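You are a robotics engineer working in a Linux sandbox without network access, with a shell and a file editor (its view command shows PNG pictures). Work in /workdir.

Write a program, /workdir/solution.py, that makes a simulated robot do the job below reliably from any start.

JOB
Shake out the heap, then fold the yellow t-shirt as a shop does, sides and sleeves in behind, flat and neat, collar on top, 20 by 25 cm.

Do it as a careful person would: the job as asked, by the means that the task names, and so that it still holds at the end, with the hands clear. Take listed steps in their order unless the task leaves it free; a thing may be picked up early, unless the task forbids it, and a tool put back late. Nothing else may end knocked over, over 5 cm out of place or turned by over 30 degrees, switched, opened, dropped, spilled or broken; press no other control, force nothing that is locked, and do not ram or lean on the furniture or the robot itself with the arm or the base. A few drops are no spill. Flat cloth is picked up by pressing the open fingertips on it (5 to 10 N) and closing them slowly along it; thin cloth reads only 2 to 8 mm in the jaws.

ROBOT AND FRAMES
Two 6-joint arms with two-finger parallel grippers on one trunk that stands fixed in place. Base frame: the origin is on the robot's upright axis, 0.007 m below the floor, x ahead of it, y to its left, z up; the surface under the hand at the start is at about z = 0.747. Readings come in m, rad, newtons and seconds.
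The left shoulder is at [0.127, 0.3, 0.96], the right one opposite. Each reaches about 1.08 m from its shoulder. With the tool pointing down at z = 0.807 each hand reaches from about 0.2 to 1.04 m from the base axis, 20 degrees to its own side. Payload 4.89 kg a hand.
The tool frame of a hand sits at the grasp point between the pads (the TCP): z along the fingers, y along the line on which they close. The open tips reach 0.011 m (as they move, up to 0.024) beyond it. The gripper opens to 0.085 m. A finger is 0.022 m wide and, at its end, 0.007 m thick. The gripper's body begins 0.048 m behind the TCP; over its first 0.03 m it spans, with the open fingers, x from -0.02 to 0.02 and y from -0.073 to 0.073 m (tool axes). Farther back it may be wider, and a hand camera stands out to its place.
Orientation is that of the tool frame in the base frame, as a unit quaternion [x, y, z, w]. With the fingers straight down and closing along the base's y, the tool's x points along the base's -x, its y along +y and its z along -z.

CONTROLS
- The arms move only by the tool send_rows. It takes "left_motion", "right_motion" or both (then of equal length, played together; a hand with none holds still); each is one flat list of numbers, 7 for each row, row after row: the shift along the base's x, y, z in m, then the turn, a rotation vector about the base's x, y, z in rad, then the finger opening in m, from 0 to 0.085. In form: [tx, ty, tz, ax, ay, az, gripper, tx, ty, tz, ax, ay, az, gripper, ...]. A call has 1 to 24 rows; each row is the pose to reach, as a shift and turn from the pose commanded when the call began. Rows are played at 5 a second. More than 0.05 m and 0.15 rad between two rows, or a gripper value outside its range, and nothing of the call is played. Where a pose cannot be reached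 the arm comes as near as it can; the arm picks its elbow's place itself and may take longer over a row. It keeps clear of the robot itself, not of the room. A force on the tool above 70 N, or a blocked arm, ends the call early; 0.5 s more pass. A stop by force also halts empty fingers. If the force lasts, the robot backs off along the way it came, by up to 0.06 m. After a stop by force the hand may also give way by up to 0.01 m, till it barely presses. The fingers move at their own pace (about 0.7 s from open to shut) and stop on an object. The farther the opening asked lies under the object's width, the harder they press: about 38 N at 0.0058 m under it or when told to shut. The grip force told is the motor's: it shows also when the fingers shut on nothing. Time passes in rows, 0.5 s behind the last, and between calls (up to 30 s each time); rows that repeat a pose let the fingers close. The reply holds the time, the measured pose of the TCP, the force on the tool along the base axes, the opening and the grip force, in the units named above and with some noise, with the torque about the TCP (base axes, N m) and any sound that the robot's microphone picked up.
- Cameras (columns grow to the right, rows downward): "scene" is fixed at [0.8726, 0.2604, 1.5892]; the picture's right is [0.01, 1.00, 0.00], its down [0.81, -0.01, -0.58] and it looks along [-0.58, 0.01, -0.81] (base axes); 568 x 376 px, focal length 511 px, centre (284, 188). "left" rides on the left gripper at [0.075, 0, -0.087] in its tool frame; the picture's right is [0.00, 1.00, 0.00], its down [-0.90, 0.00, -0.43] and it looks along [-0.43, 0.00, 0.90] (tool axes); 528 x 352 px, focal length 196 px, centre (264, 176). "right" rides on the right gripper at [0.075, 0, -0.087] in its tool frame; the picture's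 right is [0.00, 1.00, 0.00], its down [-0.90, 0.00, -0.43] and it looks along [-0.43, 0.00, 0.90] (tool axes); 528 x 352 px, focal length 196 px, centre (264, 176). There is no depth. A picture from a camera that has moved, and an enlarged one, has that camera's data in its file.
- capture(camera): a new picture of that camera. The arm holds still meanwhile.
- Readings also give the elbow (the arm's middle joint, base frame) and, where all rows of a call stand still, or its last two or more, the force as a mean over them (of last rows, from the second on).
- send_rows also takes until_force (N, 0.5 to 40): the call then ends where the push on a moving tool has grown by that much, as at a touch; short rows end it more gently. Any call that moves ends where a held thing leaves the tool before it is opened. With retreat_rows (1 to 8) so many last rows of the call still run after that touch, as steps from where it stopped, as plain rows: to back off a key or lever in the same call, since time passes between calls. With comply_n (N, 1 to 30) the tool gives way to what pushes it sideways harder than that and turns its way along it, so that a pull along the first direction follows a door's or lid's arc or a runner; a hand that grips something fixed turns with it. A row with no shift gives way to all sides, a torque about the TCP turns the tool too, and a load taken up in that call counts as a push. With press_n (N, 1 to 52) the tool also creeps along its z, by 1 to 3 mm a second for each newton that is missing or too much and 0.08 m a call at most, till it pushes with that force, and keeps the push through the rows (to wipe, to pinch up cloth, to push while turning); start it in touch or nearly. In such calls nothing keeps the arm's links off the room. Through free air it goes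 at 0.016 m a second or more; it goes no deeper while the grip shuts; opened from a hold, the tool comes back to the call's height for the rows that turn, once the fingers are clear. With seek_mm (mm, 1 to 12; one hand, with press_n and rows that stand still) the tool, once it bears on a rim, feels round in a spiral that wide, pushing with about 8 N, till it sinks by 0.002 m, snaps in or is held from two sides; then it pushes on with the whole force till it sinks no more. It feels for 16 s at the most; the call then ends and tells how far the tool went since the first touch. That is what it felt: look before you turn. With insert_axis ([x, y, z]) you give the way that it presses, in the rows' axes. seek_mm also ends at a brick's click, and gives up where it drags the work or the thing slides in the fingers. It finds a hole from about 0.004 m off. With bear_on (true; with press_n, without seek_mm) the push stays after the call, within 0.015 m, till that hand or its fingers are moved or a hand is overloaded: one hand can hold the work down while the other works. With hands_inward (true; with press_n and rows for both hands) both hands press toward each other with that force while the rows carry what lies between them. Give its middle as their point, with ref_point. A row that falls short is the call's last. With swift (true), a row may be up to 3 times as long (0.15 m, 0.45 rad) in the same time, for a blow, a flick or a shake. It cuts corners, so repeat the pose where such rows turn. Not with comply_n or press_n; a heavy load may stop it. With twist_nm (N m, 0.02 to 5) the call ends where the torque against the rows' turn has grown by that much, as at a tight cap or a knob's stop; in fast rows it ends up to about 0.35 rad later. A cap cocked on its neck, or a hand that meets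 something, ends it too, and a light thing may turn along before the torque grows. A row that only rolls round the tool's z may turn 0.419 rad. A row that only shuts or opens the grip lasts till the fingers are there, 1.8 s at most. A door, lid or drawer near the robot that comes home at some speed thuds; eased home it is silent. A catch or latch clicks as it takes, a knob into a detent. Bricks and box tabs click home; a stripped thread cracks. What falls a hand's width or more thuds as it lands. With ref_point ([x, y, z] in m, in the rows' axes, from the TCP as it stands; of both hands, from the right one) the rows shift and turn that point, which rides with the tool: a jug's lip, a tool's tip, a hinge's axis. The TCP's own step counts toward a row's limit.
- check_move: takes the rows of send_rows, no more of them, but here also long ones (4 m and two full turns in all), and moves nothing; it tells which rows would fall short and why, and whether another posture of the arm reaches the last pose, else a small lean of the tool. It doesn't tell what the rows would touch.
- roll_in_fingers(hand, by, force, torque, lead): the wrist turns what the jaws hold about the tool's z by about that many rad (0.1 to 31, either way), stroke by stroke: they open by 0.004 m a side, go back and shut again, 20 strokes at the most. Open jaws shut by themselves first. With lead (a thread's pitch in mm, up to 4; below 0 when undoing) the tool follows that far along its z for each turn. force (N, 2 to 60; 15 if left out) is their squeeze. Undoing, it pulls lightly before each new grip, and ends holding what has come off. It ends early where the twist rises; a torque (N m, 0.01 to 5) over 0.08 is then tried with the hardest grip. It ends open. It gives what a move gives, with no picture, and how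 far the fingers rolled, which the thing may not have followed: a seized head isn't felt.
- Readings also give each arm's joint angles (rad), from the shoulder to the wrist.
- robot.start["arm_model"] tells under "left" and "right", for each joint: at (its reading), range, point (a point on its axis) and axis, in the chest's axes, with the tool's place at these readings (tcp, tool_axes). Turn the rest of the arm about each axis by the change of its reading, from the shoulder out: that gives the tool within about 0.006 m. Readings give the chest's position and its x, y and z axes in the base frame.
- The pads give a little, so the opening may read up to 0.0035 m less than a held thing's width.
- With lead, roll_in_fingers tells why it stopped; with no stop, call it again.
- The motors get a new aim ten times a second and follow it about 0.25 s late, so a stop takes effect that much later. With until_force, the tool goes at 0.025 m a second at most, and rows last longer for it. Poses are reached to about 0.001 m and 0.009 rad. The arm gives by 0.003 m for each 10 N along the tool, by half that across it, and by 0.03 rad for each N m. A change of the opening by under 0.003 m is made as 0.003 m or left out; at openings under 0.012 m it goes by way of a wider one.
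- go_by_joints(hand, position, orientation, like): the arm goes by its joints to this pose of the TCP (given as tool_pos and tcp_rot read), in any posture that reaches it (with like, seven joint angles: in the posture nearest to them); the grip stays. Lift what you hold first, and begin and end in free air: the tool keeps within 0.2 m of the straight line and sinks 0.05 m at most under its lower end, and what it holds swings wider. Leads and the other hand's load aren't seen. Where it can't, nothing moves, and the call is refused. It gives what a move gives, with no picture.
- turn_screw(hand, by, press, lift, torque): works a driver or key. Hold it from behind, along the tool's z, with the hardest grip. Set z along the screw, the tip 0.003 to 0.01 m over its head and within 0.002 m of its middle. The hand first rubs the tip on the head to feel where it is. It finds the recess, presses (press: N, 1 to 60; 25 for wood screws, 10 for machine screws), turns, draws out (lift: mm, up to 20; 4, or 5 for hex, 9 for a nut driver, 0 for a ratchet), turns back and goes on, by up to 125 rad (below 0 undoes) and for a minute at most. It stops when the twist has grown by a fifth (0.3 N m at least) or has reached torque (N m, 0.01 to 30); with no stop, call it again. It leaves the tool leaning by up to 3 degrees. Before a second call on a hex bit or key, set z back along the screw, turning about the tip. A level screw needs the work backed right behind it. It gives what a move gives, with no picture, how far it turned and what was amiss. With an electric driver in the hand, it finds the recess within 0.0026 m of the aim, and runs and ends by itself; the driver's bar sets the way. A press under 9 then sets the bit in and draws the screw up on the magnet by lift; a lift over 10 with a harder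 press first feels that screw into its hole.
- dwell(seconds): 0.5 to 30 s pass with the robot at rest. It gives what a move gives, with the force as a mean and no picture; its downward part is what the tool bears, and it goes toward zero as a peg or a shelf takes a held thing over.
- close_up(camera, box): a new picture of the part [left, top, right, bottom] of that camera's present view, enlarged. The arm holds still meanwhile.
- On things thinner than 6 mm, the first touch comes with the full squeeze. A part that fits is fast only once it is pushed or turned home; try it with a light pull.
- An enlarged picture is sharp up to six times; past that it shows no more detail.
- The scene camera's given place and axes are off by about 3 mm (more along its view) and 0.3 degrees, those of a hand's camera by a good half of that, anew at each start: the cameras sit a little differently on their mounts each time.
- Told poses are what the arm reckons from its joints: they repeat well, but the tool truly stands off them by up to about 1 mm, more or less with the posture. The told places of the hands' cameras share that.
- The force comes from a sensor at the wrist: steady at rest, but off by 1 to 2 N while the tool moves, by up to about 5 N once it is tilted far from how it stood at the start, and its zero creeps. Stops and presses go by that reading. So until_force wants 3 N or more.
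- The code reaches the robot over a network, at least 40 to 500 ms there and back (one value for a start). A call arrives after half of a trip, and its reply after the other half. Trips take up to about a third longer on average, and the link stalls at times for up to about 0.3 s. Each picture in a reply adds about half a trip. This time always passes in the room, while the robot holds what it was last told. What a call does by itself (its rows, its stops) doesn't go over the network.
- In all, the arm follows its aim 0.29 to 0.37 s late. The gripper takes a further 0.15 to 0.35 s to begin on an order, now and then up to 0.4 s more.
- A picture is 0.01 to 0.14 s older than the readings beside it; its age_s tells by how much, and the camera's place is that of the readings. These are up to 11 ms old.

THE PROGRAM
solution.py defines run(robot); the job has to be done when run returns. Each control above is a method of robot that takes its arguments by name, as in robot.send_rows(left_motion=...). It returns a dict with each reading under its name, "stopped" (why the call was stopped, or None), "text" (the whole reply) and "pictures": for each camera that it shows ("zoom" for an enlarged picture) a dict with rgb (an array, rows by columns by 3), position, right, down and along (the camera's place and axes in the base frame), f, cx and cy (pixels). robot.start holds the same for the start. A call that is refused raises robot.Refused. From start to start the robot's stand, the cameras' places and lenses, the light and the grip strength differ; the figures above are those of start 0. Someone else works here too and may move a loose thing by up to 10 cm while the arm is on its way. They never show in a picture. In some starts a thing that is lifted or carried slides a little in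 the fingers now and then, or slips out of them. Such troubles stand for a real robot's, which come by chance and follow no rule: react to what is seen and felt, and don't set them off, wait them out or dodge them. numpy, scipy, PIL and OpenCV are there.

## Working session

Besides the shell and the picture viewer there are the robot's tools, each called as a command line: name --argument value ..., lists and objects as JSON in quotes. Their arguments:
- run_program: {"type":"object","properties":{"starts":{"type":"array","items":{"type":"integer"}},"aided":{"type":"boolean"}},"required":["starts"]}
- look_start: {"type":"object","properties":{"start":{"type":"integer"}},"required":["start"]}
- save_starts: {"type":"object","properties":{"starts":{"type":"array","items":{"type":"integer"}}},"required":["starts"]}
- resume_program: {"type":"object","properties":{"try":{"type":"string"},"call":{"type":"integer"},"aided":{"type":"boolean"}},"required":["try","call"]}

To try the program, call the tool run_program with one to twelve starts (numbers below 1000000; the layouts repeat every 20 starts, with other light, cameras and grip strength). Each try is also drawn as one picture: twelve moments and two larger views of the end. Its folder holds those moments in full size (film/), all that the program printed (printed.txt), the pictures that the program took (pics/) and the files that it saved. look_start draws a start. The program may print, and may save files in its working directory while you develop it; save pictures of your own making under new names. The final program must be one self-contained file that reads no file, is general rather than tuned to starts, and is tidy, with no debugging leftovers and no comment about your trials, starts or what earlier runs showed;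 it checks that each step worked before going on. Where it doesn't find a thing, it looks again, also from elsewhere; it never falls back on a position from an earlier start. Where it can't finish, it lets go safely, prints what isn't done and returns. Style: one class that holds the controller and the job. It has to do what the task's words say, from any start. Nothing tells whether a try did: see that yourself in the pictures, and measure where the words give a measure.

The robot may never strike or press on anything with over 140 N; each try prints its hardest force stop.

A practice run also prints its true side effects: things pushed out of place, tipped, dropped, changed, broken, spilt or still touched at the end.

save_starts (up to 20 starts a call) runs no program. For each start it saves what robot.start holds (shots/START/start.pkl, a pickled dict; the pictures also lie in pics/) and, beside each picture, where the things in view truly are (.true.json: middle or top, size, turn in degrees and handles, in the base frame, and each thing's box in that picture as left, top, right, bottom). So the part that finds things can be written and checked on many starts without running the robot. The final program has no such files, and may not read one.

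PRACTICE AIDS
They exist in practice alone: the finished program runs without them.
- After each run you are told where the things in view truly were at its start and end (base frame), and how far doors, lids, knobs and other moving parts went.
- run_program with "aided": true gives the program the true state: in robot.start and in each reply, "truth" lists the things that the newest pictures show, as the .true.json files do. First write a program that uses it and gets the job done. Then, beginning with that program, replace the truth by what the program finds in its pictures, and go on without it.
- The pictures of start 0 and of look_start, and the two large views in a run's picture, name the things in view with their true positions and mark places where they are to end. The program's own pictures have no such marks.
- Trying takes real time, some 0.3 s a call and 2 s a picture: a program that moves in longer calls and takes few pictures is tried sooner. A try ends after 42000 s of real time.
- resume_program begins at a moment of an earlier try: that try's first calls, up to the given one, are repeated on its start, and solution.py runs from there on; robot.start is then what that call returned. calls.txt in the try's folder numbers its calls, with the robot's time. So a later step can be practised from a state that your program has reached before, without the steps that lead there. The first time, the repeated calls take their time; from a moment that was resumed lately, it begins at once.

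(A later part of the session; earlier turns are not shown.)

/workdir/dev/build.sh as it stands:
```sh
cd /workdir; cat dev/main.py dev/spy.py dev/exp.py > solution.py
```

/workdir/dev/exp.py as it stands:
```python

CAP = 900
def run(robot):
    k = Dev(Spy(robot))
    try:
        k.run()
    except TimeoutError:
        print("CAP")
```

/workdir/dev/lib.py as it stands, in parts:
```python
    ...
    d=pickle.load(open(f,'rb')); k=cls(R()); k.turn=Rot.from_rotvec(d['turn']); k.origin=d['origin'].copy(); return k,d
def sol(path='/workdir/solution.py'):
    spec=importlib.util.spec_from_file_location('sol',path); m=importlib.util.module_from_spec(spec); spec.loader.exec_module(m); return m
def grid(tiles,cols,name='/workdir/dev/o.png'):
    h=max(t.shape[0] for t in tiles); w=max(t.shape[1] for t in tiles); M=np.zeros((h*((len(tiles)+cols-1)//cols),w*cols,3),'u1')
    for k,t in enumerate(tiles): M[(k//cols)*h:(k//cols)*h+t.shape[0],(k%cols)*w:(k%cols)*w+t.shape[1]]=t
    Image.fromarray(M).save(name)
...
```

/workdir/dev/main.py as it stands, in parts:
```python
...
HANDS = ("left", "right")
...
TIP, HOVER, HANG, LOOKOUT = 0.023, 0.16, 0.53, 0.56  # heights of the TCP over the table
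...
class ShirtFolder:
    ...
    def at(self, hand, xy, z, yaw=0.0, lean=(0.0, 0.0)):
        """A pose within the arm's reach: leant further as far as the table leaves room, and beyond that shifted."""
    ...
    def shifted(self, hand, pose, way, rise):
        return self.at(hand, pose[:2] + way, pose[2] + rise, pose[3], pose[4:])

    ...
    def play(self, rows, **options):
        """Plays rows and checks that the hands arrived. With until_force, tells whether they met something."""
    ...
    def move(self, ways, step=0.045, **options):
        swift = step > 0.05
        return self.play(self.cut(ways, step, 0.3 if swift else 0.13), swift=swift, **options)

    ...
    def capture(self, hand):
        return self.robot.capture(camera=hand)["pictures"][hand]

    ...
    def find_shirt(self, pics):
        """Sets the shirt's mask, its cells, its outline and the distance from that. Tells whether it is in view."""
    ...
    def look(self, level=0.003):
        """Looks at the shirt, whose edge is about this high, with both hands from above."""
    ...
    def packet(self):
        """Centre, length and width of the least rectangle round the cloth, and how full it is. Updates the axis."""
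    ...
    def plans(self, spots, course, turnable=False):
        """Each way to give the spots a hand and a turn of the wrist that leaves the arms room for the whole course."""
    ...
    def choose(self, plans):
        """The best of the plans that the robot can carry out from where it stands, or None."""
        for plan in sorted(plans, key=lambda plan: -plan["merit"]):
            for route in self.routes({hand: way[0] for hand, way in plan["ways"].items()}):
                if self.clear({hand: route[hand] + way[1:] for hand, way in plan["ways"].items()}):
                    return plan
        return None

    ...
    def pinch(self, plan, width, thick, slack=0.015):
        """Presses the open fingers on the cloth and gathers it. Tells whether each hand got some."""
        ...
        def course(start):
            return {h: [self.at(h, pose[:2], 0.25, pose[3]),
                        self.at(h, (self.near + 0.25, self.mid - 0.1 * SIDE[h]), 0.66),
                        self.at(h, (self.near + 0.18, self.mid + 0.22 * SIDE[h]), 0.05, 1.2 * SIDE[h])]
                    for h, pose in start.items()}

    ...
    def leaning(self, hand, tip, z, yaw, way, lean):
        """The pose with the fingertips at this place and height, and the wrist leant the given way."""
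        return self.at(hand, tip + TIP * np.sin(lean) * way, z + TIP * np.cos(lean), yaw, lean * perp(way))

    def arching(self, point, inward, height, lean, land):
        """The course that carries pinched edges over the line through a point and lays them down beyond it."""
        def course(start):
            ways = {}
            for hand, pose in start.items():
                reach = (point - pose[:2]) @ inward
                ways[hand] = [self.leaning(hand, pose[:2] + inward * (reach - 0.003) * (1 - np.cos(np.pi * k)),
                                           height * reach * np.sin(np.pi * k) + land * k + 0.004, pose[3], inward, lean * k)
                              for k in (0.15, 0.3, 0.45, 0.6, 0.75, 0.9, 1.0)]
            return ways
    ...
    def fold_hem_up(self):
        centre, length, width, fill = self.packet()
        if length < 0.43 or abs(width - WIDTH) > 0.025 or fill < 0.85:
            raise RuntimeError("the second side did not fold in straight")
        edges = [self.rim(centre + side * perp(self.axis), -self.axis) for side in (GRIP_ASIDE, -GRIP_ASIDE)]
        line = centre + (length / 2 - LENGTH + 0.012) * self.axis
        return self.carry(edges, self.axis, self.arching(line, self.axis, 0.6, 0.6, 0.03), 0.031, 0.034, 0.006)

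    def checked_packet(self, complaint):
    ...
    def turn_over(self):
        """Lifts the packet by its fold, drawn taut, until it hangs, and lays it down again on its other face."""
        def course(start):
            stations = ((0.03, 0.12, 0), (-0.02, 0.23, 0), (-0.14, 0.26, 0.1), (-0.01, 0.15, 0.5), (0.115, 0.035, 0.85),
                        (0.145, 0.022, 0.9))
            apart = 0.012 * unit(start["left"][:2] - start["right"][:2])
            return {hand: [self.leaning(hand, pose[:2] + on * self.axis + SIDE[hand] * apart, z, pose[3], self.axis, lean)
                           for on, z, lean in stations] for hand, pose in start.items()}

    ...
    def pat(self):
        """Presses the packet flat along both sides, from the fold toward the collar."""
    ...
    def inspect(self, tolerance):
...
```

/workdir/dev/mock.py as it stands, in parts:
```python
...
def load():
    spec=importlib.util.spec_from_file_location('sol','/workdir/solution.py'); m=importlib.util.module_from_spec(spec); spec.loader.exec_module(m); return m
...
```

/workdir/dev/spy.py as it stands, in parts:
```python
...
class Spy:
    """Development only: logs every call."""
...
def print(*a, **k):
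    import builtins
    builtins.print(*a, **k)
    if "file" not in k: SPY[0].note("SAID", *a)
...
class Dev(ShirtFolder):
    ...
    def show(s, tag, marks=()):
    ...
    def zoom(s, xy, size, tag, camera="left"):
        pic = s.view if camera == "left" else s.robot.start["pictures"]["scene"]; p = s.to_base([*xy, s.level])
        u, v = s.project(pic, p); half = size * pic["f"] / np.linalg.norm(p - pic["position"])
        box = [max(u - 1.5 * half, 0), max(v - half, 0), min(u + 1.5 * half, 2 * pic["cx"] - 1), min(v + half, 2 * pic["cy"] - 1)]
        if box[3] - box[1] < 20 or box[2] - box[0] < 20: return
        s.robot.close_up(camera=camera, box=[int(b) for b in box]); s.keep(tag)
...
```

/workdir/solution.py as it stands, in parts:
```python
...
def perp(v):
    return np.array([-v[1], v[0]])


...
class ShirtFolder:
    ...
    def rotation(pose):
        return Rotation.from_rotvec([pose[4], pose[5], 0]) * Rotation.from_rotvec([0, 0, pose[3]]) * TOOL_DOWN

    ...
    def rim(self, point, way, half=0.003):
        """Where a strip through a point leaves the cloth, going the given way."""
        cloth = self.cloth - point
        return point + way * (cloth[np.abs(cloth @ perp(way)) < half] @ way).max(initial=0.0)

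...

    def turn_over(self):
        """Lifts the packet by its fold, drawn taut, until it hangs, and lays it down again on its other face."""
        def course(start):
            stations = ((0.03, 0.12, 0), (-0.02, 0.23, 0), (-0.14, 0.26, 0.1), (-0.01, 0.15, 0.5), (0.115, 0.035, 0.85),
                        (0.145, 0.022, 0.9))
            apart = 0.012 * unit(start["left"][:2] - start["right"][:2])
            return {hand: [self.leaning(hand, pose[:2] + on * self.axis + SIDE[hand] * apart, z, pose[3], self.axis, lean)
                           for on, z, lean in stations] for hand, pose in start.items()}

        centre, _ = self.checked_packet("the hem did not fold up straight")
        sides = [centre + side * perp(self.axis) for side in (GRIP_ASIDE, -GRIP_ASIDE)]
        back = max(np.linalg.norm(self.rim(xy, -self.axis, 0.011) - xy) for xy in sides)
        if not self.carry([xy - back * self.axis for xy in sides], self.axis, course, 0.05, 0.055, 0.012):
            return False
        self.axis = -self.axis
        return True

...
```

```bash
cd /workdir && for r in 013_start41 013_start56 013_start55 013_start54; do echo == $r; awk '/^TRY fold2/{f=1} /^TRY fold3/{f=0} f' runs/$r/log.txt | grep -v -E "truth|check_move|capture|close_up" | cut -c1-290; done; cd dev; python3 t_folds.py '013_start41,013_start56,013_start55,014_start61,014_start76,014_start81,015_start67,015_start73' 'z*fold2,z*fold3' 0.0015 3
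```

```text
== 013_start41
TRY fold2  room 0.024
  at {'left': [0.114, -0.068, 0.023, -1.519, 0.0, 0.0], 'right': [0.12, -0.212, 0.023, 1.623, 0.0, 0.0]}
#73 real 1102 cpu 0.0 sim 100.8 send_rows {'left_motion': 13, 'right_motion': 13, 'swift': False} | l [0.3944, 0.1376, 0.8995] F[-0.1, 0.1, 0.2] o0.0335 g0.1 | r [0.4116, -0.0056, 0.8995] F[0.1, 0.1, 0.0] o0.0339 g0.1
drift left [-0.002, 0.002] 0.015
drift right [0.0, -0.002] 0.016
#76 real 1111 cpu 0.0 sim 102.6 send_rows {'left_motion': 3, 'right_motion': 3, 'swift': False} | l [0.3933, 0.1396, 0.77] F[0.8, 0.4, 1.5] o0.0335 g0.0 | r [0.4118, -0.0073, 0.77] F[0.2, 0.1, 2.2] o0.0339 g0.6
#77 real 1153 cpu 0.0 sim 105.5 send_rows {'left_motion': 6, 'right_motion': 6, 'press_n': 7.0} | l [0.4094, 0.1418, 0.7689] F[-2.3, -0.7, 7.8] o0.0023 g45.8 | r [0.4296, -0.0046, 0.7695] F[0.2, -1.0, 8.3] o0.0039 g11.7
pinched {'left': (0.0289, 0.0023), 'right': (0.0295, 0.0039)}
#78 real 1235 cpu 0.0 sim 109.2 send_rows {'left_motion': 14, 'right_motion': 14, 'swift': False} | l [0.796, 0.1907, 0.7903] F[-0.8, 0.3, 0.5] o0.0023 g45.9 | r [0.8109, 0.0432, 0.79] F[-1.1, -1.0, 1.5] o0.0039 g12.0
#79 real 1284 cpu 0.0 sim 111.4 send_rows {'left_motion': 4, 'right_motion': 4} | l [0.8453, 0.1978, 0.8509] F[-0.4, -0.2, 0.6] o0.0304 g0.1 | r [0.8604, 0.0499, 0.8497] F[-0.9, -1.0, 1.2] o0.03 g0.2
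#81 real 1294 cpu 0.0 sim 114.7 send_rows {'left_motion': 7, 'right_motion': 7, 'swift': True} | l [0.5492, 0.2341, 1.2999] F[0.6, -0.2, -0.2] o0.0846 g0.1 | r [0.5718, -0.0641, 1.299] F[-0.5, 0.0, 0.1] o0.0846 g0.0
LOOK 0.042 (0.26, 48)
PACKET 0.245 0.187 0.917
== 013_start56
TRY fold2  room 0.024
  at {'left': [0.156, -0.061, 0.023, -1.6, 0.0, 0.0], 'right': [0.14, -0.205, 0.023, 1.542, 0.0, 0.0]}
#73 real 1070 cpu 0.0 sim 114.8 send_rows {'left_motion': 13, 'right_motion': 13, 'swift': False} | l [0.408, 0.1507, 0.9083] F[-0.6, 0.6, 0.5] o0.0345 g0.0 | r [0.4074, 0.007, 0.91] F[0.3, -0.9, 0.5] o0.0345 g0.2
drift left [0.0, 0.002] 0.01
drift right [0.0, -0.002] 0.011
#76 real 1081 cpu 0.0 sim 116.8 send_rows {'left_motion': 3, 'right_motion': 3, 'swift': False} | l [0.4087, 0.1544, 0.7786] F[-0.6, 0.7, 1.4] o0.0345 g0.2 | r [0.4069, 0.0055, 0.7773] F[0.2, -0.7, 0.3] o0.0345 g0.5
#77 real 1133 cpu 0.0 sim 119.5 send_rows {'left_motion': 6, 'right_motion': 6, 'press_n': 7.0} | l [0.4253, 0.1554, 0.7773] F[-3.3, 0.7, 8.4] o0.0045 g10.7 | r [0.4248, 0.008, 0.7759] F[0.7, 0.8, 9.3] o0.0045 g26.2
pinched {'left': (0.029, 0.0045), 'right': (0.0276, 0.0045)}
#78 real 1198 cpu 0.0 sim 123.2 send_rows {'left_motion': 14, 'right_motion': 14, 'swift': False} | l [0.7897, 0.1832, 0.7982] F[0.4, 1.4, 0.4] o0.004 g9.0 | r [0.8114, 0.0362, 0.7976] F[-0.1, -0.4, -0.4] o0.0045 g25.9
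#79 real 1253 cpu 0.0 sim 125.6 send_rows {'left_motion': 4, 'right_motion': 4} | l [0.8397, 0.1872, 0.8581] F[-0.3, 1.1, -0.3] o0.03 g0.0 | r [0.8619, 0.0402, 0.8578] F[-0.9, -0.9, -1.6] o0.0305 g0.1
#81 real 1259 cpu 0.0 sim 128.9 send_rows {'left_motion': 7, 'right_motion': 7, 'swift': True} | l [0.5441, 0.2386, 1.3086] F[-0.5, 0.4, -0.7] o0.0853 g0.1 | r [0.5749, -0.06, 1.3065] F[0.5, -0.1, 0.2] o0.0853 g0.1
LOOK 0.041 (0.26, 49)
PACKET 0.236 0.186 0.936
== 013_start55
TRY fold2  room 0.024
  at {'left': [0.142, 0.003, 0.023, -1.532, 0.0, 0.0], 'right': [0.144, -0.141, 0.023, 1.61, 0.0, 0.0]}
#73 real 1020 cpu 0.0 sim 98.1 send_rows {'left_motion': 13, 'right_motion': 13, 'swift': False} | l [0.3977, 0.1182, 0.8952] F[-0.1, -0.4, -0.3] o0.0344 g0.0 | r [0.3893, -0.0262, 0.8949] F[1.0, -0.5, 0.0] o0.0344 g0.1
drift left [-0.004, 0.0] 0.007
drift right [-0.004, 0.002] 0.007
#76 real 1028 cpu 0.0 sim 99.7 send_rows {'left_motion': 3, 'right_motion': 3, 'swift': False} | l [0.3941, 0.1188, 0.7649] F[0.4, 0.1, 3.0] o0.0344 g0.0 | r [0.3856, -0.023, 0.7653] F[0.2, -0.8, 1.7] o0.0344 g0.0
#77 real 1059 cpu 0.0 sim 101.7 send_rows {'left_motion': 6, 'right_motion': 6, 'press_n': 7.0} | l [0.4104, 0.1174, 0.7643] F[-3.5, 0.4, 8.2] o0.0022 g31.3 | r [0.4009, -0.0236, 0.7645] F[-2.5, -0.3, 8.2] o0.0041 g5.2
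pinched {'left': (0.0296, 0.0022), 'right': (0.0298, 0.0041)}
#78 real 1127 cpu 0.0 sim 105.5 send_rows {'left_motion': 15, 'right_motion': 15, 'swift': False} | l [0.8084, 0.1041, 0.785] F[-0.7, 0.3, 0.4] o0.0022 g31.5 | r [0.809, -0.0382, 0.785] F[-0.2, -0.1, 0.2] o0.0019 g32.0
#79 real 1156 cpu 0.0 sim 107.6 send_rows {'left_motion': 4, 'right_motion': 4} | l [0.8584, 0.1023, 0.8448] F[-0.7, -0.2, -0.7] o0.0303 g0.1 | r [0.8582, -0.04, 0.8446] F[0.2, -0.4, -0.4] o0.03 g0.1
#81 real 1164 cpu 0.0 sim 110.2 send_rows {'left_motion': 7, 'right_motion': 7, 'swift': True} | l [0.5618, 0.1933, 1.2942] F[0.1, 0.0, 0.1] o0.0851 g0.1 | r [0.5398, -0.1065, 1.2951] F[0.2, -0.4, -0.1] o0.0851 g0.1
LOOK 0.044 (0.26, 46)
PACKET 0.243 0.194 0.936
== 013_start54
TRY fold2  room 0.024
  at {'left': [0.05, 0.032, 0.023, -1.571, 0.0, 0.0], 'right': [0.05, -0.112, 0.023, 1.571, 0.0, 0.0]}
#73 real 1088 cpu 0.0 sim 118.0 send_rows {'left_motion': 13, 'right_motion': 13, 'swift': False} | l [0.4029, 0.1157, 0.8913] F[0.2, 0.8, -0.3] o0.034 g0.0 | r [0.3916, -0.0279, 0.8905] F[0.3, 0.1, 0.6] o0.0344 g0.1
drift left [0.0, 0.002] 0.065
drift right [0.0, 0.0] 0.05
#76 real 1096 cpu 0.0 sim 120.5 send_rows {'left_motion': 3, 'right_motion': 3, 'swift': False} | l [0.4047, 0.1176, 0.7602] F[-0.1, 1.1, 0.8] o0.034 g0.1 | r [0.3914, -0.0284, 0.7597] F[0.1, -0.4, 1.1] o0.0344 g0.4
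#77 real 1151 cpu 0.0 sim 123.8 send_rows {'left_motion': 6, 'right_motion': 6, 'press_n': 7.0} | l [0.4224, 0.1151, 0.759] F[1.5, -0.3, 8.3] o0.0032 g29.0 | r [0.409, -0.0294, 0.7589] F[0.3, 0.6, 7.3] o0.0029 g89.9
pinched {'left': (0.0283, 0.0032), 'right': (0.0282, 0.0029)}
#78 real 1245 cpu 0.0 sim 128.7 send_rows {'left_motion': 15, 'right_motion': 15, 'swift': False} | l [0.8112, 0.0815, 0.7807] F[-0.4, 0.0, -0.8] o0.0032 g28.2 | r [0.7997, -0.0641, 0.7807] F[-0.3, -0.2, -0.6] o0.0029 g89.8
#79 real 1292 cpu 0.0 sim 131.0 send_rows {'left_motion': 4, 'right_motion': 4} | l [0.8608, 0.0773, 0.841] F[0.6, 0.5, -0.9] o0.03 g0.1 | r [0.8485, -0.0692, 0.8406] F[-0.1, -0.5, -0.5] o0.0296 g0.1
#81 real 1296 cpu 0.0 sim 134.5 send_rows {'left_motion': 7, 'right_motion': 7, 'swift': True} | l [0.5721, 0.1792, 1.2902] F[-0.1, 1.0, 0.4] o0.0851 g0.1 | r [0.5479, -0.1188, 1.2902] F[0.2, -0.6, -0.2] o0.0851 g0.0
LOOK 0.043 (0.27, 40)
PACKET 0.234 0.193 0.947
```

View /workdir/dev/o.png

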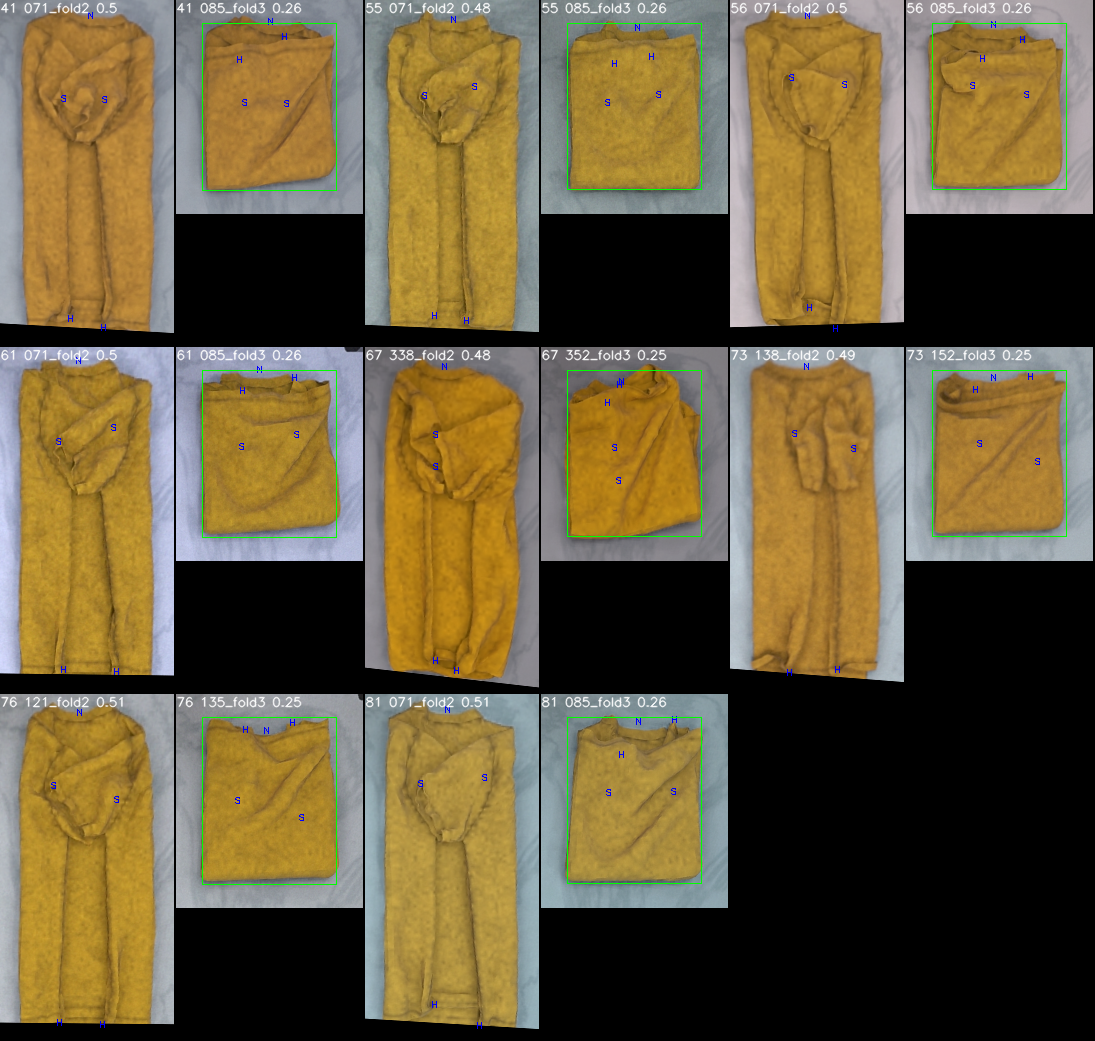

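```bash
cd /workdir && sed -n 66,74p runs/013_start41/calls.txt && cat > dev/frame.py <<'EOF'
import pickle,sys,glob
d=pickle.load(open(sorted(glob.glob(f'/workdir/runs/{sys.argv[1]}/v*{sys.argv[2]}.pkl'))[-1],'rb'))
print(f"""
CAP = 9000
def setup(k):
    k.turn = Rotation.from_rotvec({d['turn'].tolist()}); k.origin = np.array({d['origin'].tolist()}); k.near = {float(d['near'])}; k.mid = {float(d['mid'])}
    k.axis = np.array({d['axis'].tolist()}); k.level = {d['level']}; k.find_shirt([k.capture(h) for h in HANDS])
""")
EOF
python3 dev/frame.py 013_start41 fold2 > dev/exp.py && cat >> dev/exp.py <<'EOF'
class Exp(Dev):
    def snap(s, tag):
        cv2.imwrite(f"s{s.robot.n:03d}_{tag}.png", np.hstack([s.capture(h)["rgb"] for h in HANDS])[..., ::-1])
    def carry(s, edges, inward, course, bite, width, thick):
        spots = [(xy + (bite - width / 2) * inward, inward) for xy in edges]
        plan = s.choose(s.plans(spots, course))
        s.pinch(plan, width, thick); s.snap("pinched")
        ways = course(s.poses())
        s.move({h: w[:3] for h, w in ways.items()}, 0.035); s.snap("half")
        s.move({h: w[3:] for h, w in ways.items()}, 0.035); s.snap("carried")
        poses = s.poses(); s.grip.update({hand: 0.03 for hand in poses})
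        s.play({h: [p] for h, p in poses.items()}); s.snap("opened")
        for on, up in ((0.025, 0.002), (0.05, 0.06)):
            s.move({h: [s.shifted(h, p, on * inward, up)] for h, p in poses.items()}, 0.031); s.snap("slid")
        return True
def run(robot):
    k = Exp(Spy(robot)); setup(k)
    k.fold_hem_up(); k.look(0.018); k.packet(); k.show("fold3"); k.zoom(k.cloth.mean(0), 0.18, "fold3")
EOF
sh dev/build.sh
```

```text
66 94.6 s check_move
67 96.6 s send_rows
68 96.7 s capture
69 96.8 s capture
70 97.1 s check_move
71 97.3 s close_up
72 97.4 s check_move
73 100.8 s send_rows
74 100.9 s capture
```

resume_program --try "013_start41" --call 68 --aided true

```text
start 41: the program ran to its end; ended at 121 s after 32 calls; force stops 0; side effects: none; picture: runs/018_start41/film.png
truly, at the start (base frame, m): yellow t-shirt middle [0.539, 0.138, 0.776], its own corners (two of the hem, then the upper outer ends) [[0.62, 0.14, 0.742], [0.546, 0.115, 0.742], [0.515, 0.234, 0.741], [0.605, 0.07, 0.743]], the middle of its top edge [0.444, 0.183, 0.742], 17% lying open
truly, at the end (base frame, m): yellow t-shirt middle [0.732, 0.11, 0.754], its own corners (two of the hem, then the upper outer ends) [[0.856, 0.105, 0.761], [0.822, 0.152, 0.765], [0.735, 0.081, 0.754], [0.73, 0.144, 0.752]], the middle of its top edge [0.856, 0.118, 0.742], 25% lying open
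```

```bash
cd /workdir; grep -v -E "truth|check_move|capture|close_up" runs/018_start41/log.txt | cut -c1-260; cd dev; python3 - <<'EOF'
from lib import *
T=[np.array(Image.open(f).convert('RGB')) for f in sorted(glob.glob('/workdir/runs/018_start41/s0*.png'))]
T=[np.hstack([t[:,60:468],t[:,588:996]]) for t in T]+[np.array(Image.open(glob.glob('/workdir/runs/018_start41/z*.png')[0]).convert('RGB'))]
grid(T,2)
EOF
```

```text
LOOK 0.086 (0.5, 40)
PACKET 0.469 0.192 0.96
TRY fold2  room 0.024
  at {'left': [0.116, -0.069, 0.023, -1.517, 0.0, 0.0], 'right': [0.12, -0.213, 0.023, 1.625, 0.0, 0.0]}
#6 real 4 cpu 0.0 sim 101.0 send_rows {'left_motion': 13, 'right_motion': 13, 'swift': False} | l [0.3968, 0.1379, 0.8995] F[0.3, 0.1, 0.5] o0.0335 g0.1 | r [0.4116, -0.0062, 0.8996] F[-0.3, 0.0, 0.7] o0.0339 g0.1
drift left [-0.002, 0.002] 0.016
drift right [-0.002, -0.002] 0.016
#9 real 10 cpu 0.0 sim 102.8 send_rows {'left_motion': 3, 'right_motion': 3, 'swift': False} | l [0.3949, 0.1385, 0.7699] F[0.8, 0.6, 3.0] o0.0339 g0.8 | r [0.4103, -0.008, 0.7694] F[-0.3, -0.7, 2.6] o0.0339 g0.1
#10 real 40 cpu 0.0 sim 105.4 send_rows {'left_motion': 6, 'right_motion': 6, 'press_n': 7.0} | l [0.4108, 0.1406, 0.7691] F[-2.2, 0.7, 9.3] o0.002 g45.5 | r [0.427, -0.0053, 0.7696] F[-0.4, -1.4, 7.8] o0.0031 g45.7
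pinched {'left': (0.0291, 0.002), 'right': (0.0296, 0.0031)}
#13 real 75 cpu 0.0 sim 108.1 send_rows {'left_motion': 7, 'right_motion': 7, 'swift': False} | l [0.5807, 0.1628, 0.8953] F[-0.5, 0.3, -0.2] o0.002 g45.9 | r [0.5983, 0.016, 0.8958] F[-0.9, -0.1, -0.5] o0.0027 g45.9
#16 real 144 cpu 0.0 sim 112.0 send_rows {'left_motion': 9, 'right_motion': 9, 'swift': False} | l [0.8114, 0.1922, 0.7934] F[-0.7, 0.3, 0.4] o0.002 g45.7 | r [0.8335, 0.0469, 0.7928] F[-1.1, -0.7, 1.1] o0.0027 g45.8
#19 real 176 cpu 0.0 sim 114.0 send_rows {'left_motion': 1, 'right_motion': 1} | l [0.8114, 0.1922, 0.7932] F[-0.4, -0.1, 0.2] o0.03 g0.0 | r [0.8335, 0.0469, 0.7928] F[-0.7, -1.2, 0.5] o0.03 g0.0
#22 real 195 cpu 0.0 sim 115.5 send_rows {'left_motion': 1, 'right_motion': 1, 'swift': False} | l [0.8366, 0.1951, 0.7957] F[-1.1, 0.1, 0.1] o0.03 g0.0 | r [0.8584, 0.0505, 0.7949] F[-1.5, -0.3, 0.8] o0.03 g0.0
#25 real 215 cpu 0.0 sim 117.2 send_rows {'left_motion': 3, 'right_motion': 3, 'swift': False} | l [0.8612, 0.1987, 0.8533] F[-0.8, -0.1, 0.6] o0.03 g0.1 | r [0.8831, 0.053, 0.8532] F[-0.9, -0.4, 1.0] o0.03 g0.0
#29 real 219 cpu 0.0 sim 120.8 send_rows {'left_motion': 7, 'right_motion': 7, 'swift': True} | l [0.5487, 0.235, 1.2994] F[0.2, 0.1, 0.0] o0.085 g0.1 | r [0.5717, -0.0634, 1.2988] F[-0.1, -0.2, 0.1] o0.085 g0.1
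LOOK 0.04 (0.25, 43)
PACKET 0.229 0.188 0.933
```

View /workdir/dev/o.png

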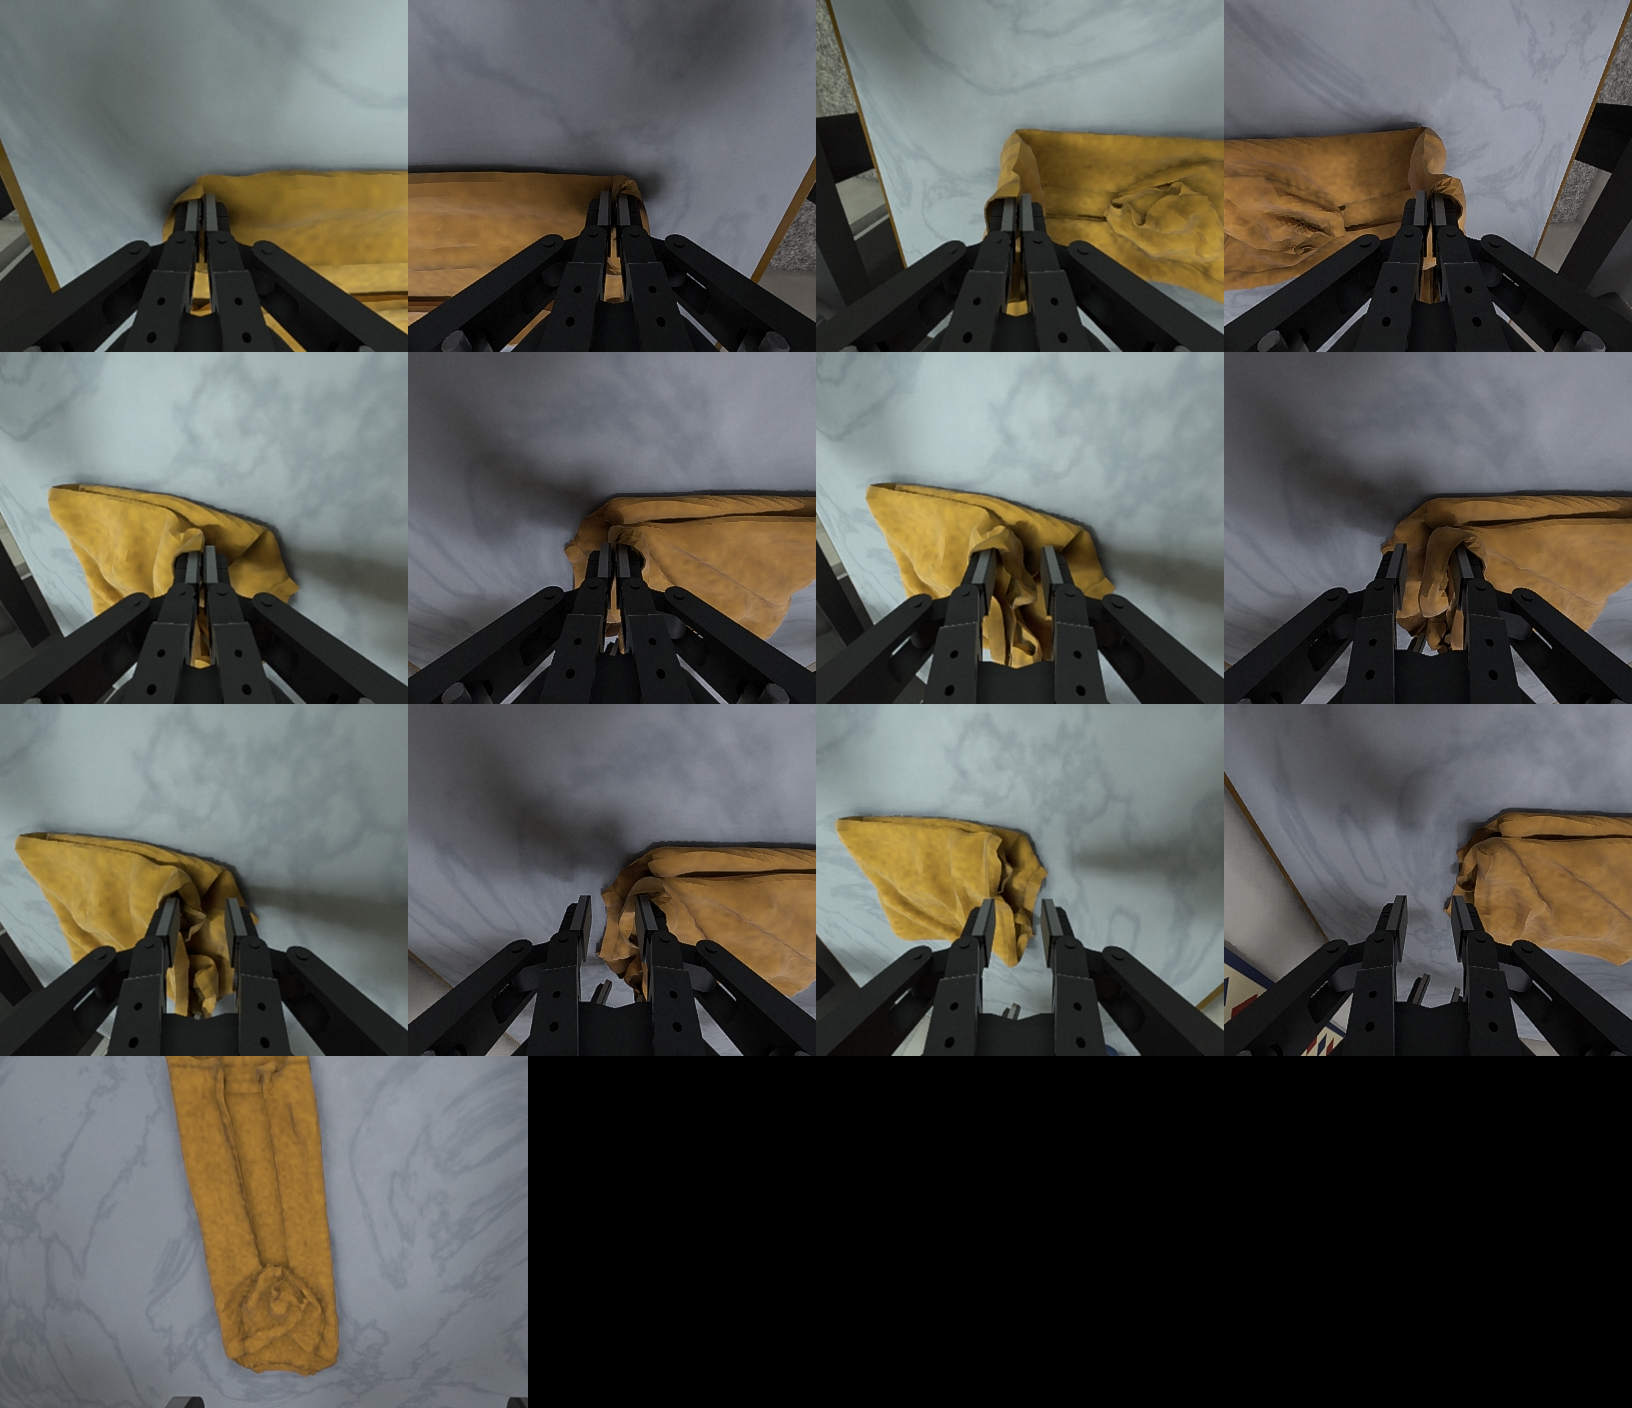

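```bash
cd /workdir/dev && cat > t_tip.py <<'EOF'
from lib import *
m=sol(sys.argv[2] if len(sys.argv)>2 else '/workdir/solution.py')
def edge(k,way):
    c=k.cloth.mean(0); us=np.linspace(-0.065,0.065,14); s=m.perp(way)
    return np.degrees(np.polyfit(us,[(k.rim(c+u*s,way)-c)@way for u in us],1)[0])
def ends(k,step,yaws):
    out={}
    def carry(edges,inward,course,bite,width,thick):
        st={h:np.r_[e+bite*inward,m.TIP,y,0,0] for h,e,y in zip(m.HANDS,edges,yaws)}
        for h,w in course(st).items():
            tip=w[-1][:3]+m.TIP*k.rotation(w[-1]).apply([0,0,1]); out[h]=(tip[:2]@inward,(tip-st[h][:3])[:2]@inward,w[-1][4:]@m.perp(inward),w[-1][4:]@inward)
    k.carry=carry; getattr(k,step)(); return np.array([out[h] for h in m.HANDS])
D=[]
for run in sorted(sum([glob.glob('/workdir/runs/'+r) for r in sys.argv[1].split(',')],[])):
    F=sorted(glob.glob(run+'/v*.pkl'))
    for a,b in zip(F,F[1:]):
        if 'fold2' in a and 'fold3' in b:
            k,d=load(a,m.ShirtFolder); k.level=d['level']; k.find_shirt(d['pics']); k.axis=ax=d['axis']; hem=edge(k,-ax)
            k2,d2=load(b,m.ShirtFolder); k2.level=d2['level']; k2.find_shirt(d2['pics']); k2.axis=d2['axis']; sk=edge(k2,-ax)
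            try: e=ends(k,'fold_hem_up',(-1.57,1.57)); e2=ends(k2,'turn_over',(-1.57,1.57))
            except RuntimeError: continue
            D.append((1000*(e[1,0]-e[0,0]),hem,sk))
            print(run[-11:],f"skew {sk:5.1f} right tip ahead {D[-1][0]:5.1f} mm leans",e[:,2].round(2),'roll',e[:,3].round(2),f'len {k2.packet()[1]:.3f} | turn: went',e2[:,1].round(3),'leans',e2[:,2].round(2),'roll',e2[:,3].round(2))
D=np.array(D); D=D[D[:,2]<7]; A=np.c_[D[:,:2],np.ones(len(D))]; c=np.linalg.lstsq(A,D[:,2],rcond=None)[0]; print('fit',c,'sd before',D[:,2].std(),'after',(D[:,2]-A@c).std(),'corr',np.corrcoef(D[:,0],D[:,2])[0,1])
EOF
python3 t_tip.py '013_*,014_*,015_*' /workdir/dev/final_017.py
```

```text
013_start40 skew  -5.0 right tip ahead  18.4 mm leans [0.6 0.2] roll [0.   0.21] len 0.242 | turn: went [0.152 0.157] leans [0.52 0.29] roll [-0.13  0.34]
013_start40 skew  -2.6 right tip ahead  12.1 mm leans [0.46 0.06] roll [-0.06  0.26] len 0.235 | turn: went [0.152 0.16 ] leans [0.48 0.13] roll [-0.16  0.36]
013_start41 skew  -6.5 right tip ahead  10.7 mm leans [0.51 0.1 ] roll [-0.04  0.22] len 0.245 | turn: went [0.151 0.159] leans [0.53 0.17] roll [-0.16  0.33]
013_start42 skew  -0.7 right tip ahead  -4.6 mm leans [-0.11  0.01] roll [-0.23  0.28] len 0.229 | turn: went [0.164 0.161] leans [-0.05  0.09] roll [-0.3   0.38]
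013_start43 skew   0.7 right tip ahead -11.8 mm leans [0.16 0.52] roll [-0.11  0.06] len 0.242 | turn: went [0.157 0.15 ] leans [0.27 0.61] roll [-0.18  0.19]
013_start44 skew  -0.8 right tip ahead -15.4 mm leans [0.01 0.6 ] roll [-0.27 -0.  ] len 0.237 | turn: went [0.162 0.149] leans [0.03 0.67] roll [-0.37  0.1 ]
013_start45 skew  -0.3 right tip ahead  -7.1 mm leans [0.1  0.55] roll [-0.22  0.02] len 0.230 | turn: went [0.162 0.15 ] leans [0.06 0.58] roll [-0.33  0.15]
013_start46 skew  -0.7 right tip ahead   0.9 mm leans [0.09 0.42] roll [-0.21  0.08] len 0.236 | turn: went [0.162 0.152] leans [0.06 0.49] roll [-0.33  0.19]
013_start49 skew  -1.4 right tip ahead  -3.5 mm leans [0.31 0.21] roll [-0.09  0.23] len 0.233 | turn: went [0.154 0.157] leans [0.43 0.28] roll [-0.16  0.33]
013_start54 skew   0.6 right tip ahead  -1.5 mm leans [0.27 0.34] roll [-0.11  0.15] len 0.234 | turn: went [0.157 0.154] leans [0.28 0.42] roll [-0.2   0.27]
013_start55 skew   8.0 right tip ahead   4.2 mm leans [0.32 0.29] roll [-0.11  0.17] len 0.243 | turn: went [0.158 0.153] leans [0.21 0.45] roll [-0.14  0.32]
013_start56 skew  -4.6 right tip ahead  19.7 mm leans [0.46 0.11] roll [-0.06  0.25] len 0.236 | turn: went [0.151 0.16 ] leans [0.53 0.11] roll [-0.16  0.32]
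013_start58 skew   0.9 right tip ahead  -3.5 mm leans [0.22 0.3 ] roll [-0.12  0.18] len 0.244 | turn: went [0.156 0.154] leans [0.33 0.42] roll [-0.18  0.28]
014_start61 skew  -4.0 right tip ahead  12.9 mm leans [0.46 0.15] roll [-0.06  0.21] len 0.232 | turn: went [0.152 0.159] leans [0.48 0.17] roll [-0.17  0.33]
014_start64 skew  -0.8 right tip ahead -12.9 mm leans [0.01 0.51] roll [-0.27  0.04] len 0.227 | turn: went [0.164 0.151] leans [-0.03  0.53] roll [-0.37  0.16]
014_start74 skew  -0.0 right tip ahead  -2.9 mm leans [0.27 0.34] roll [-0.12  0.14] len 0.228 | turn: went [0.157 0.155] leans [0.29 0.37] roll [-0.22  0.28]
014_start75 skew  -1.5 right tip ahead  -4.1 mm leans [0.32 0.34] roll [-0.1   0.15] len 0.233 | turn: went [0.155 0.154] leans [0.38 0.42] roll [-0.17  0.27]
014_start76 skew  -4.1 right tip ahead   9.1 mm leans [0.42 0.05] roll [-0.08  0.25] len 0.238 | turn: went [0.152 0.162] leans [0.49 0.06] roll [-0.18  0.33]
014_start81 skew  -3.7 right tip ahead  19.0 mm leans [0.46 0.  ] roll [-0.06  0.25] len 0.236 | turn: went [0.15  0.162] leans [0.59 0.05] roll [-0.16  0.3 ]
014_start84 skew   0.0 right tip ahead  -5.7 mm leans [0.01 0.51] roll [-0.27  0.04] len 0.230 | turn: went [0.164 0.15 ] leans [-0.03  0.58] roll [-0.37  0.14]
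014_start95 skew  -2.2 right tip ahead   5.5 mm leans [0.32 0.3 ] roll [-0.1   0.17] len 0.237 | turn: went [0.154 0.156] leans [0.38 0.32] roll [-0.19  0.3 ]
014_start96 skew  -1.7 right tip ahead  11.4 mm leans [0.42 0.1 ] roll [-0.08  0.23] len 0.231 | turn: went [0.152 0.16 ] leans [0.49 0.11] roll [-0.18  0.32]
014_start97 skew   1.1 right tip ahead  -4.0 mm leans [0.22 0.34] roll [-0.14  0.14] len 0.226 | turn: went [0.157 0.155] leans [0.29 0.36] roll [-0.22  0.27]
015_start60 skew   0.8 right tip ahead   9.5 mm leans [0.55 0.2 ] roll [-0.02  0.21] len 0.226 | turn: went [0.152 0.158] leans [0.53 0.23] roll [-0.14  0.34]
015_start62 skew   1.8 right tip ahead  -8.5 mm leans [0.02 0.25] roll [-0.16  0.2 ] len 0.219 | turn: went [0.166 0.159] leans [-0.12  0.2 ] roll [-0.25  0.39]
015_start63 skew  -0.4 right tip ahead  -8.2 mm leans [0.26 0.52] roll [-0.1   0.06] len 0.228 | turn: went [0.158 0.151] leans [0.22 0.57] roll [-0.17  0.22]
015_start65 skew   0.2 right tip ahead -17.5 mm leans [-0.05  0.6 ] roll [-0.26  0.  ] len 0.230 | turn: went [0.164 0.15 ] leans [-0.04  0.63] roll [-0.34  0.13]
015_start66 skew   3.3 right tip ahead -19.9 mm leans [-0.01  0.47] roll [-0.23  0.07] len 0.226 | turn: went [0.163 0.151] leans [-0.01  0.55] roll [-0.29  0.19]
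015_start67 skew  -6.4 right tip ahead  22.6 mm leans [ 0.6  -0.15] roll [-0.    0.27] len 0.254 | turn: went [0.15  0.165] leans [ 0.62 -0.07] roll [-0.12  0.39]
015_start68 skew  -2.6 right tip ahead   3.8 mm leans [0.55 0.25] roll [-0.02  0.19] len 0.228 | turn: went [0.152 0.158] leans [0.52 0.23] roll [-0.14  0.34]
015_start70 skew   1.8 right tip ahead -10.6 mm leans [0.05 0.46] roll [-0.23  0.06] len 0.226 | turn: went [0.161 0.151] leans [0.1  0.54] roll [-0.3   0.17]
015_start71 skew   1.8 right tip ahead   1.2 mm leans [0.55 0.51] roll [-0.02  0.05] len 0.229 | turn: went [0.151 0.149] leans [0.57 0.65] roll [-0.12  0.16]
015_start72 skew  -2.0 right tip ahead   8.2 mm leans [0.55 0.38] roll [-0.02  0.12] len 0.232 | turn: went [0.15  0.154] leans [0.62 0.41] roll [-0.12  0.25]
015_start72 skew  -0.2 right tip ahead  -2.0 mm leans [0.6 0.6] roll [-0. -0.] len 0.225 | turn: went [0.15 0.15] leans [0.62 0.6 ] roll [-0.1   0.19]
015_start73 skew  -3.6 right tip ahead  19.9 mm leans [ 0.6  -0.06] roll [-0.    0.22] len 0.233 | turn: went [0.149 0.166] leans [ 0.68 -0.11] roll [-0.12  0.28]
fit [-0.13541452 -0.20778776 -0.94751199] sd before 2.371076230541361 after 1.4073393550166637 corr -0.7947187736826603
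```

```bash
cd /workdir && python3 - <<'EOF'
p='dev/main.py'; s=open(p).read()
def rep(a,b):
    global s
    assert s.count(a)==1,(s.count(a),a)
    s=s.replace(a,b)
rep('''        """The pose with the fingertips at this place and height, and the wrist leant the given way."""
        return self.at(hand, tip + TIP * np.sin(lean) * way, z + TIP * np.cos(lean), yaw, lean * perp(way))

    def arching(self, point, inward, height, lean, land):
        """The course that carries pinched edges over the line through a point and lays them down beyond it."""
        def course(start):
            ways = {}
            for hand, pose in start.items():
                reach = (point - pose[:2]) @ inward
''','''        """The pose with the fingertips at this place and height, the wrist leant the given way as the reach allows."""
        pose = np.r_[tip, z, yaw, lean * perp(way)]
        for _ in range(2):
            tcp = np.r_[tip, z] - self.rotation(pose).apply([0, 0, TIP])
            pose = self.at(hand, tcp[:2], tcp[2], yaw, pose[4:])
        return pose

    def arching(self, point, inward, height, lean, land, abreast=False):
        """The course that carries pinched edges over the line through a point and lays them down beyond it."""
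        def course(start):
            ways, reaches = {}, {hand: (point - pose[:2]) @ inward for hand, pose in start.items()}
            for hand, pose in start.items():
                reach = (reaches[hand] + np.mean(list(reaches.values()))) / 2 if abreast else reaches[hand]
''')
rep('''        return self.carry(edges, self.axis, self.arching(line, self.axis, 0.6, 0.6, 0.03), 0.031, 0.034, 0.006)
''','''        course = self.arching(line, self.axis, 0.6, 0.6, 0.03, abreast=True)
        return self.carry(edges, self.axis, course, 0.031, 0.034, 0.006)
''')
rep('''(0.115, 0.035, 0.85),
                        (0.145, 0.022, 0.9))''','''(0.122, 0.033, 0.85),
                        (0.155, 0.018, 0.9))''')
open(p,'w').write(s)
EOF
python3 dev/frame.py 013_start41 fold2 > dev/exp.py && cat >> dev/exp.py <<'EOF'
def run(robot):
    k = Dev(Spy(robot)); setup(k)
    k.fold_hem_up(); k.look(0.018); k.turn_over(); k.look(0.018); k.pat(); k.look(0.016); k.inspect(0.05)
EOF
sh dev/build.sh; cd dev; python3 t_tip.py '015_*' | cut -c1-170
```

```text
015_start60 skew   0.8 right tip ahead  -0.0 mm leans [0.55 0.2 ] roll [-0.02  0.21] len 0.226 | turn: went [0.155 0.155] leans [0.48 0.18] roll [-0.16  0.36]
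015_start62 skew   1.8 right tip ahead   0.0 mm leans [0.02 0.25] roll [-0.16  0.2 ] len 0.219 | turn: went [0.155 0.155] leans [-0.17  0.2 ] roll [-0.26  0.39]
015_start63 skew  -0.4 right tip ahead  -0.0 mm leans [0.26 0.52] roll [-0.1   0.06] len 0.228 | turn: went [0.155 0.155] leans [0.17 0.52] roll [-0.18  0.25]
015_start65 skew   0.2 right tip ahead   0.0 mm leans [-0.    0.56] roll [-0.24  0.02] len 0.230 | turn: went [0.155 0.155] leans [-0.04  0.63] roll [-0.34  0.13]
015_start66 skew   3.3 right tip ahead  -0.0 mm leans [-0.01  0.47] roll [-0.24  0.07] len 0.226 | turn: went [0.155 0.155] leans [-0.05  0.5 ] roll [-0.3   0.21]
015_start67 skew  -6.4 right tip ahead  -0.0 mm leans [ 0.6  -0.11] roll [-0.    0.25] len 0.254 | turn: went [0.155 0.155] leans [ 0.58 -0.08] roll [-0.14  0.39]
015_start68 skew  -2.6 right tip ahead   0.0 mm leans [0.55 0.25] roll [-0.02  0.19] len 0.228 | turn: went [0.155 0.155] leans [0.48 0.19] roll [-0.15  0.36]
015_start70 skew   1.8 right tip ahead   0.0 mm leans [0.09 0.46] roll [-0.22  0.06] len 0.226 | turn: went [0.155 0.155] leans [0.06 0.49] roll [-0.31  0.19]
015_start71 skew   1.8 right tip ahead   0.0 mm leans [0.55 0.51] roll [-0.02  0.05] len 0.229 | turn: went [0.155 0.155] leans [0.52 0.6 ] roll [-0.13  0.18]
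015_start72 skew  -2.0 right tip ahead  -0.0 mm leans [0.55 0.38] roll [-0.02  0.12] len 0.232 | turn: went [0.155 0.155] leans [0.62 0.41] roll [-0.12  0.24]
015_start72 skew  -0.2 right tip ahead   0.0 mm leans [0.6 0.6] roll [-0. -0.] len 0.225 | turn: went [0.155 0.155] leans [0.57 0.56] roll [-0.12  0.21]
015_start73 skew  -3.6 right tip ahead  -0.0 mm leans [ 0.6  -0.06] roll [-0.    0.22] len 0.233 | turn: went [0.155 0.155] leans [ 0.64 -0.16] roll [-0.15  0.29]
fit [-3.70996643e+11 -9.32768042e-01 -2.66119827e-01] sd before 2.636753386607452 after 1.5596153658192922 corr 0.4001864749283327
```

resume_program --try "013_start41" --call 68 --aided true

```text
start 41: the program ran to its end; ended at 175 s after 67 calls; force stops 0; side effects: none; picture: runs/019_start41/film.png
truly, at the start (base frame, m): yellow t-shirt middle [0.539, 0.138, 0.776], its own corners (two of the hem, then the upper outer ends) [[0.62, 0.14, 0.742], [0.546, 0.115, 0.742], [0.515, 0.234, 0.741], [0.605, 0.07, 0.743]], the middle of its top edge [0.444, 0.183, 0.742], 17% lying open
truly, at the end (base frame, m): yellow t-shirt middle [0.74, 0.108, 0.752], its own corners (two of the hem, then the upper outer ends) [[0.657, 0.024, 0.743], [0.675, 0.16, 0.742], [0.708, 0.072, 0.75], [0.71, 0.134, 0.752]], the middle of its top edge [0.605, 0.092, 0.743], 28% lying open
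The shirt is folded to 21.0 by 25.0 cm, collar on top.
```

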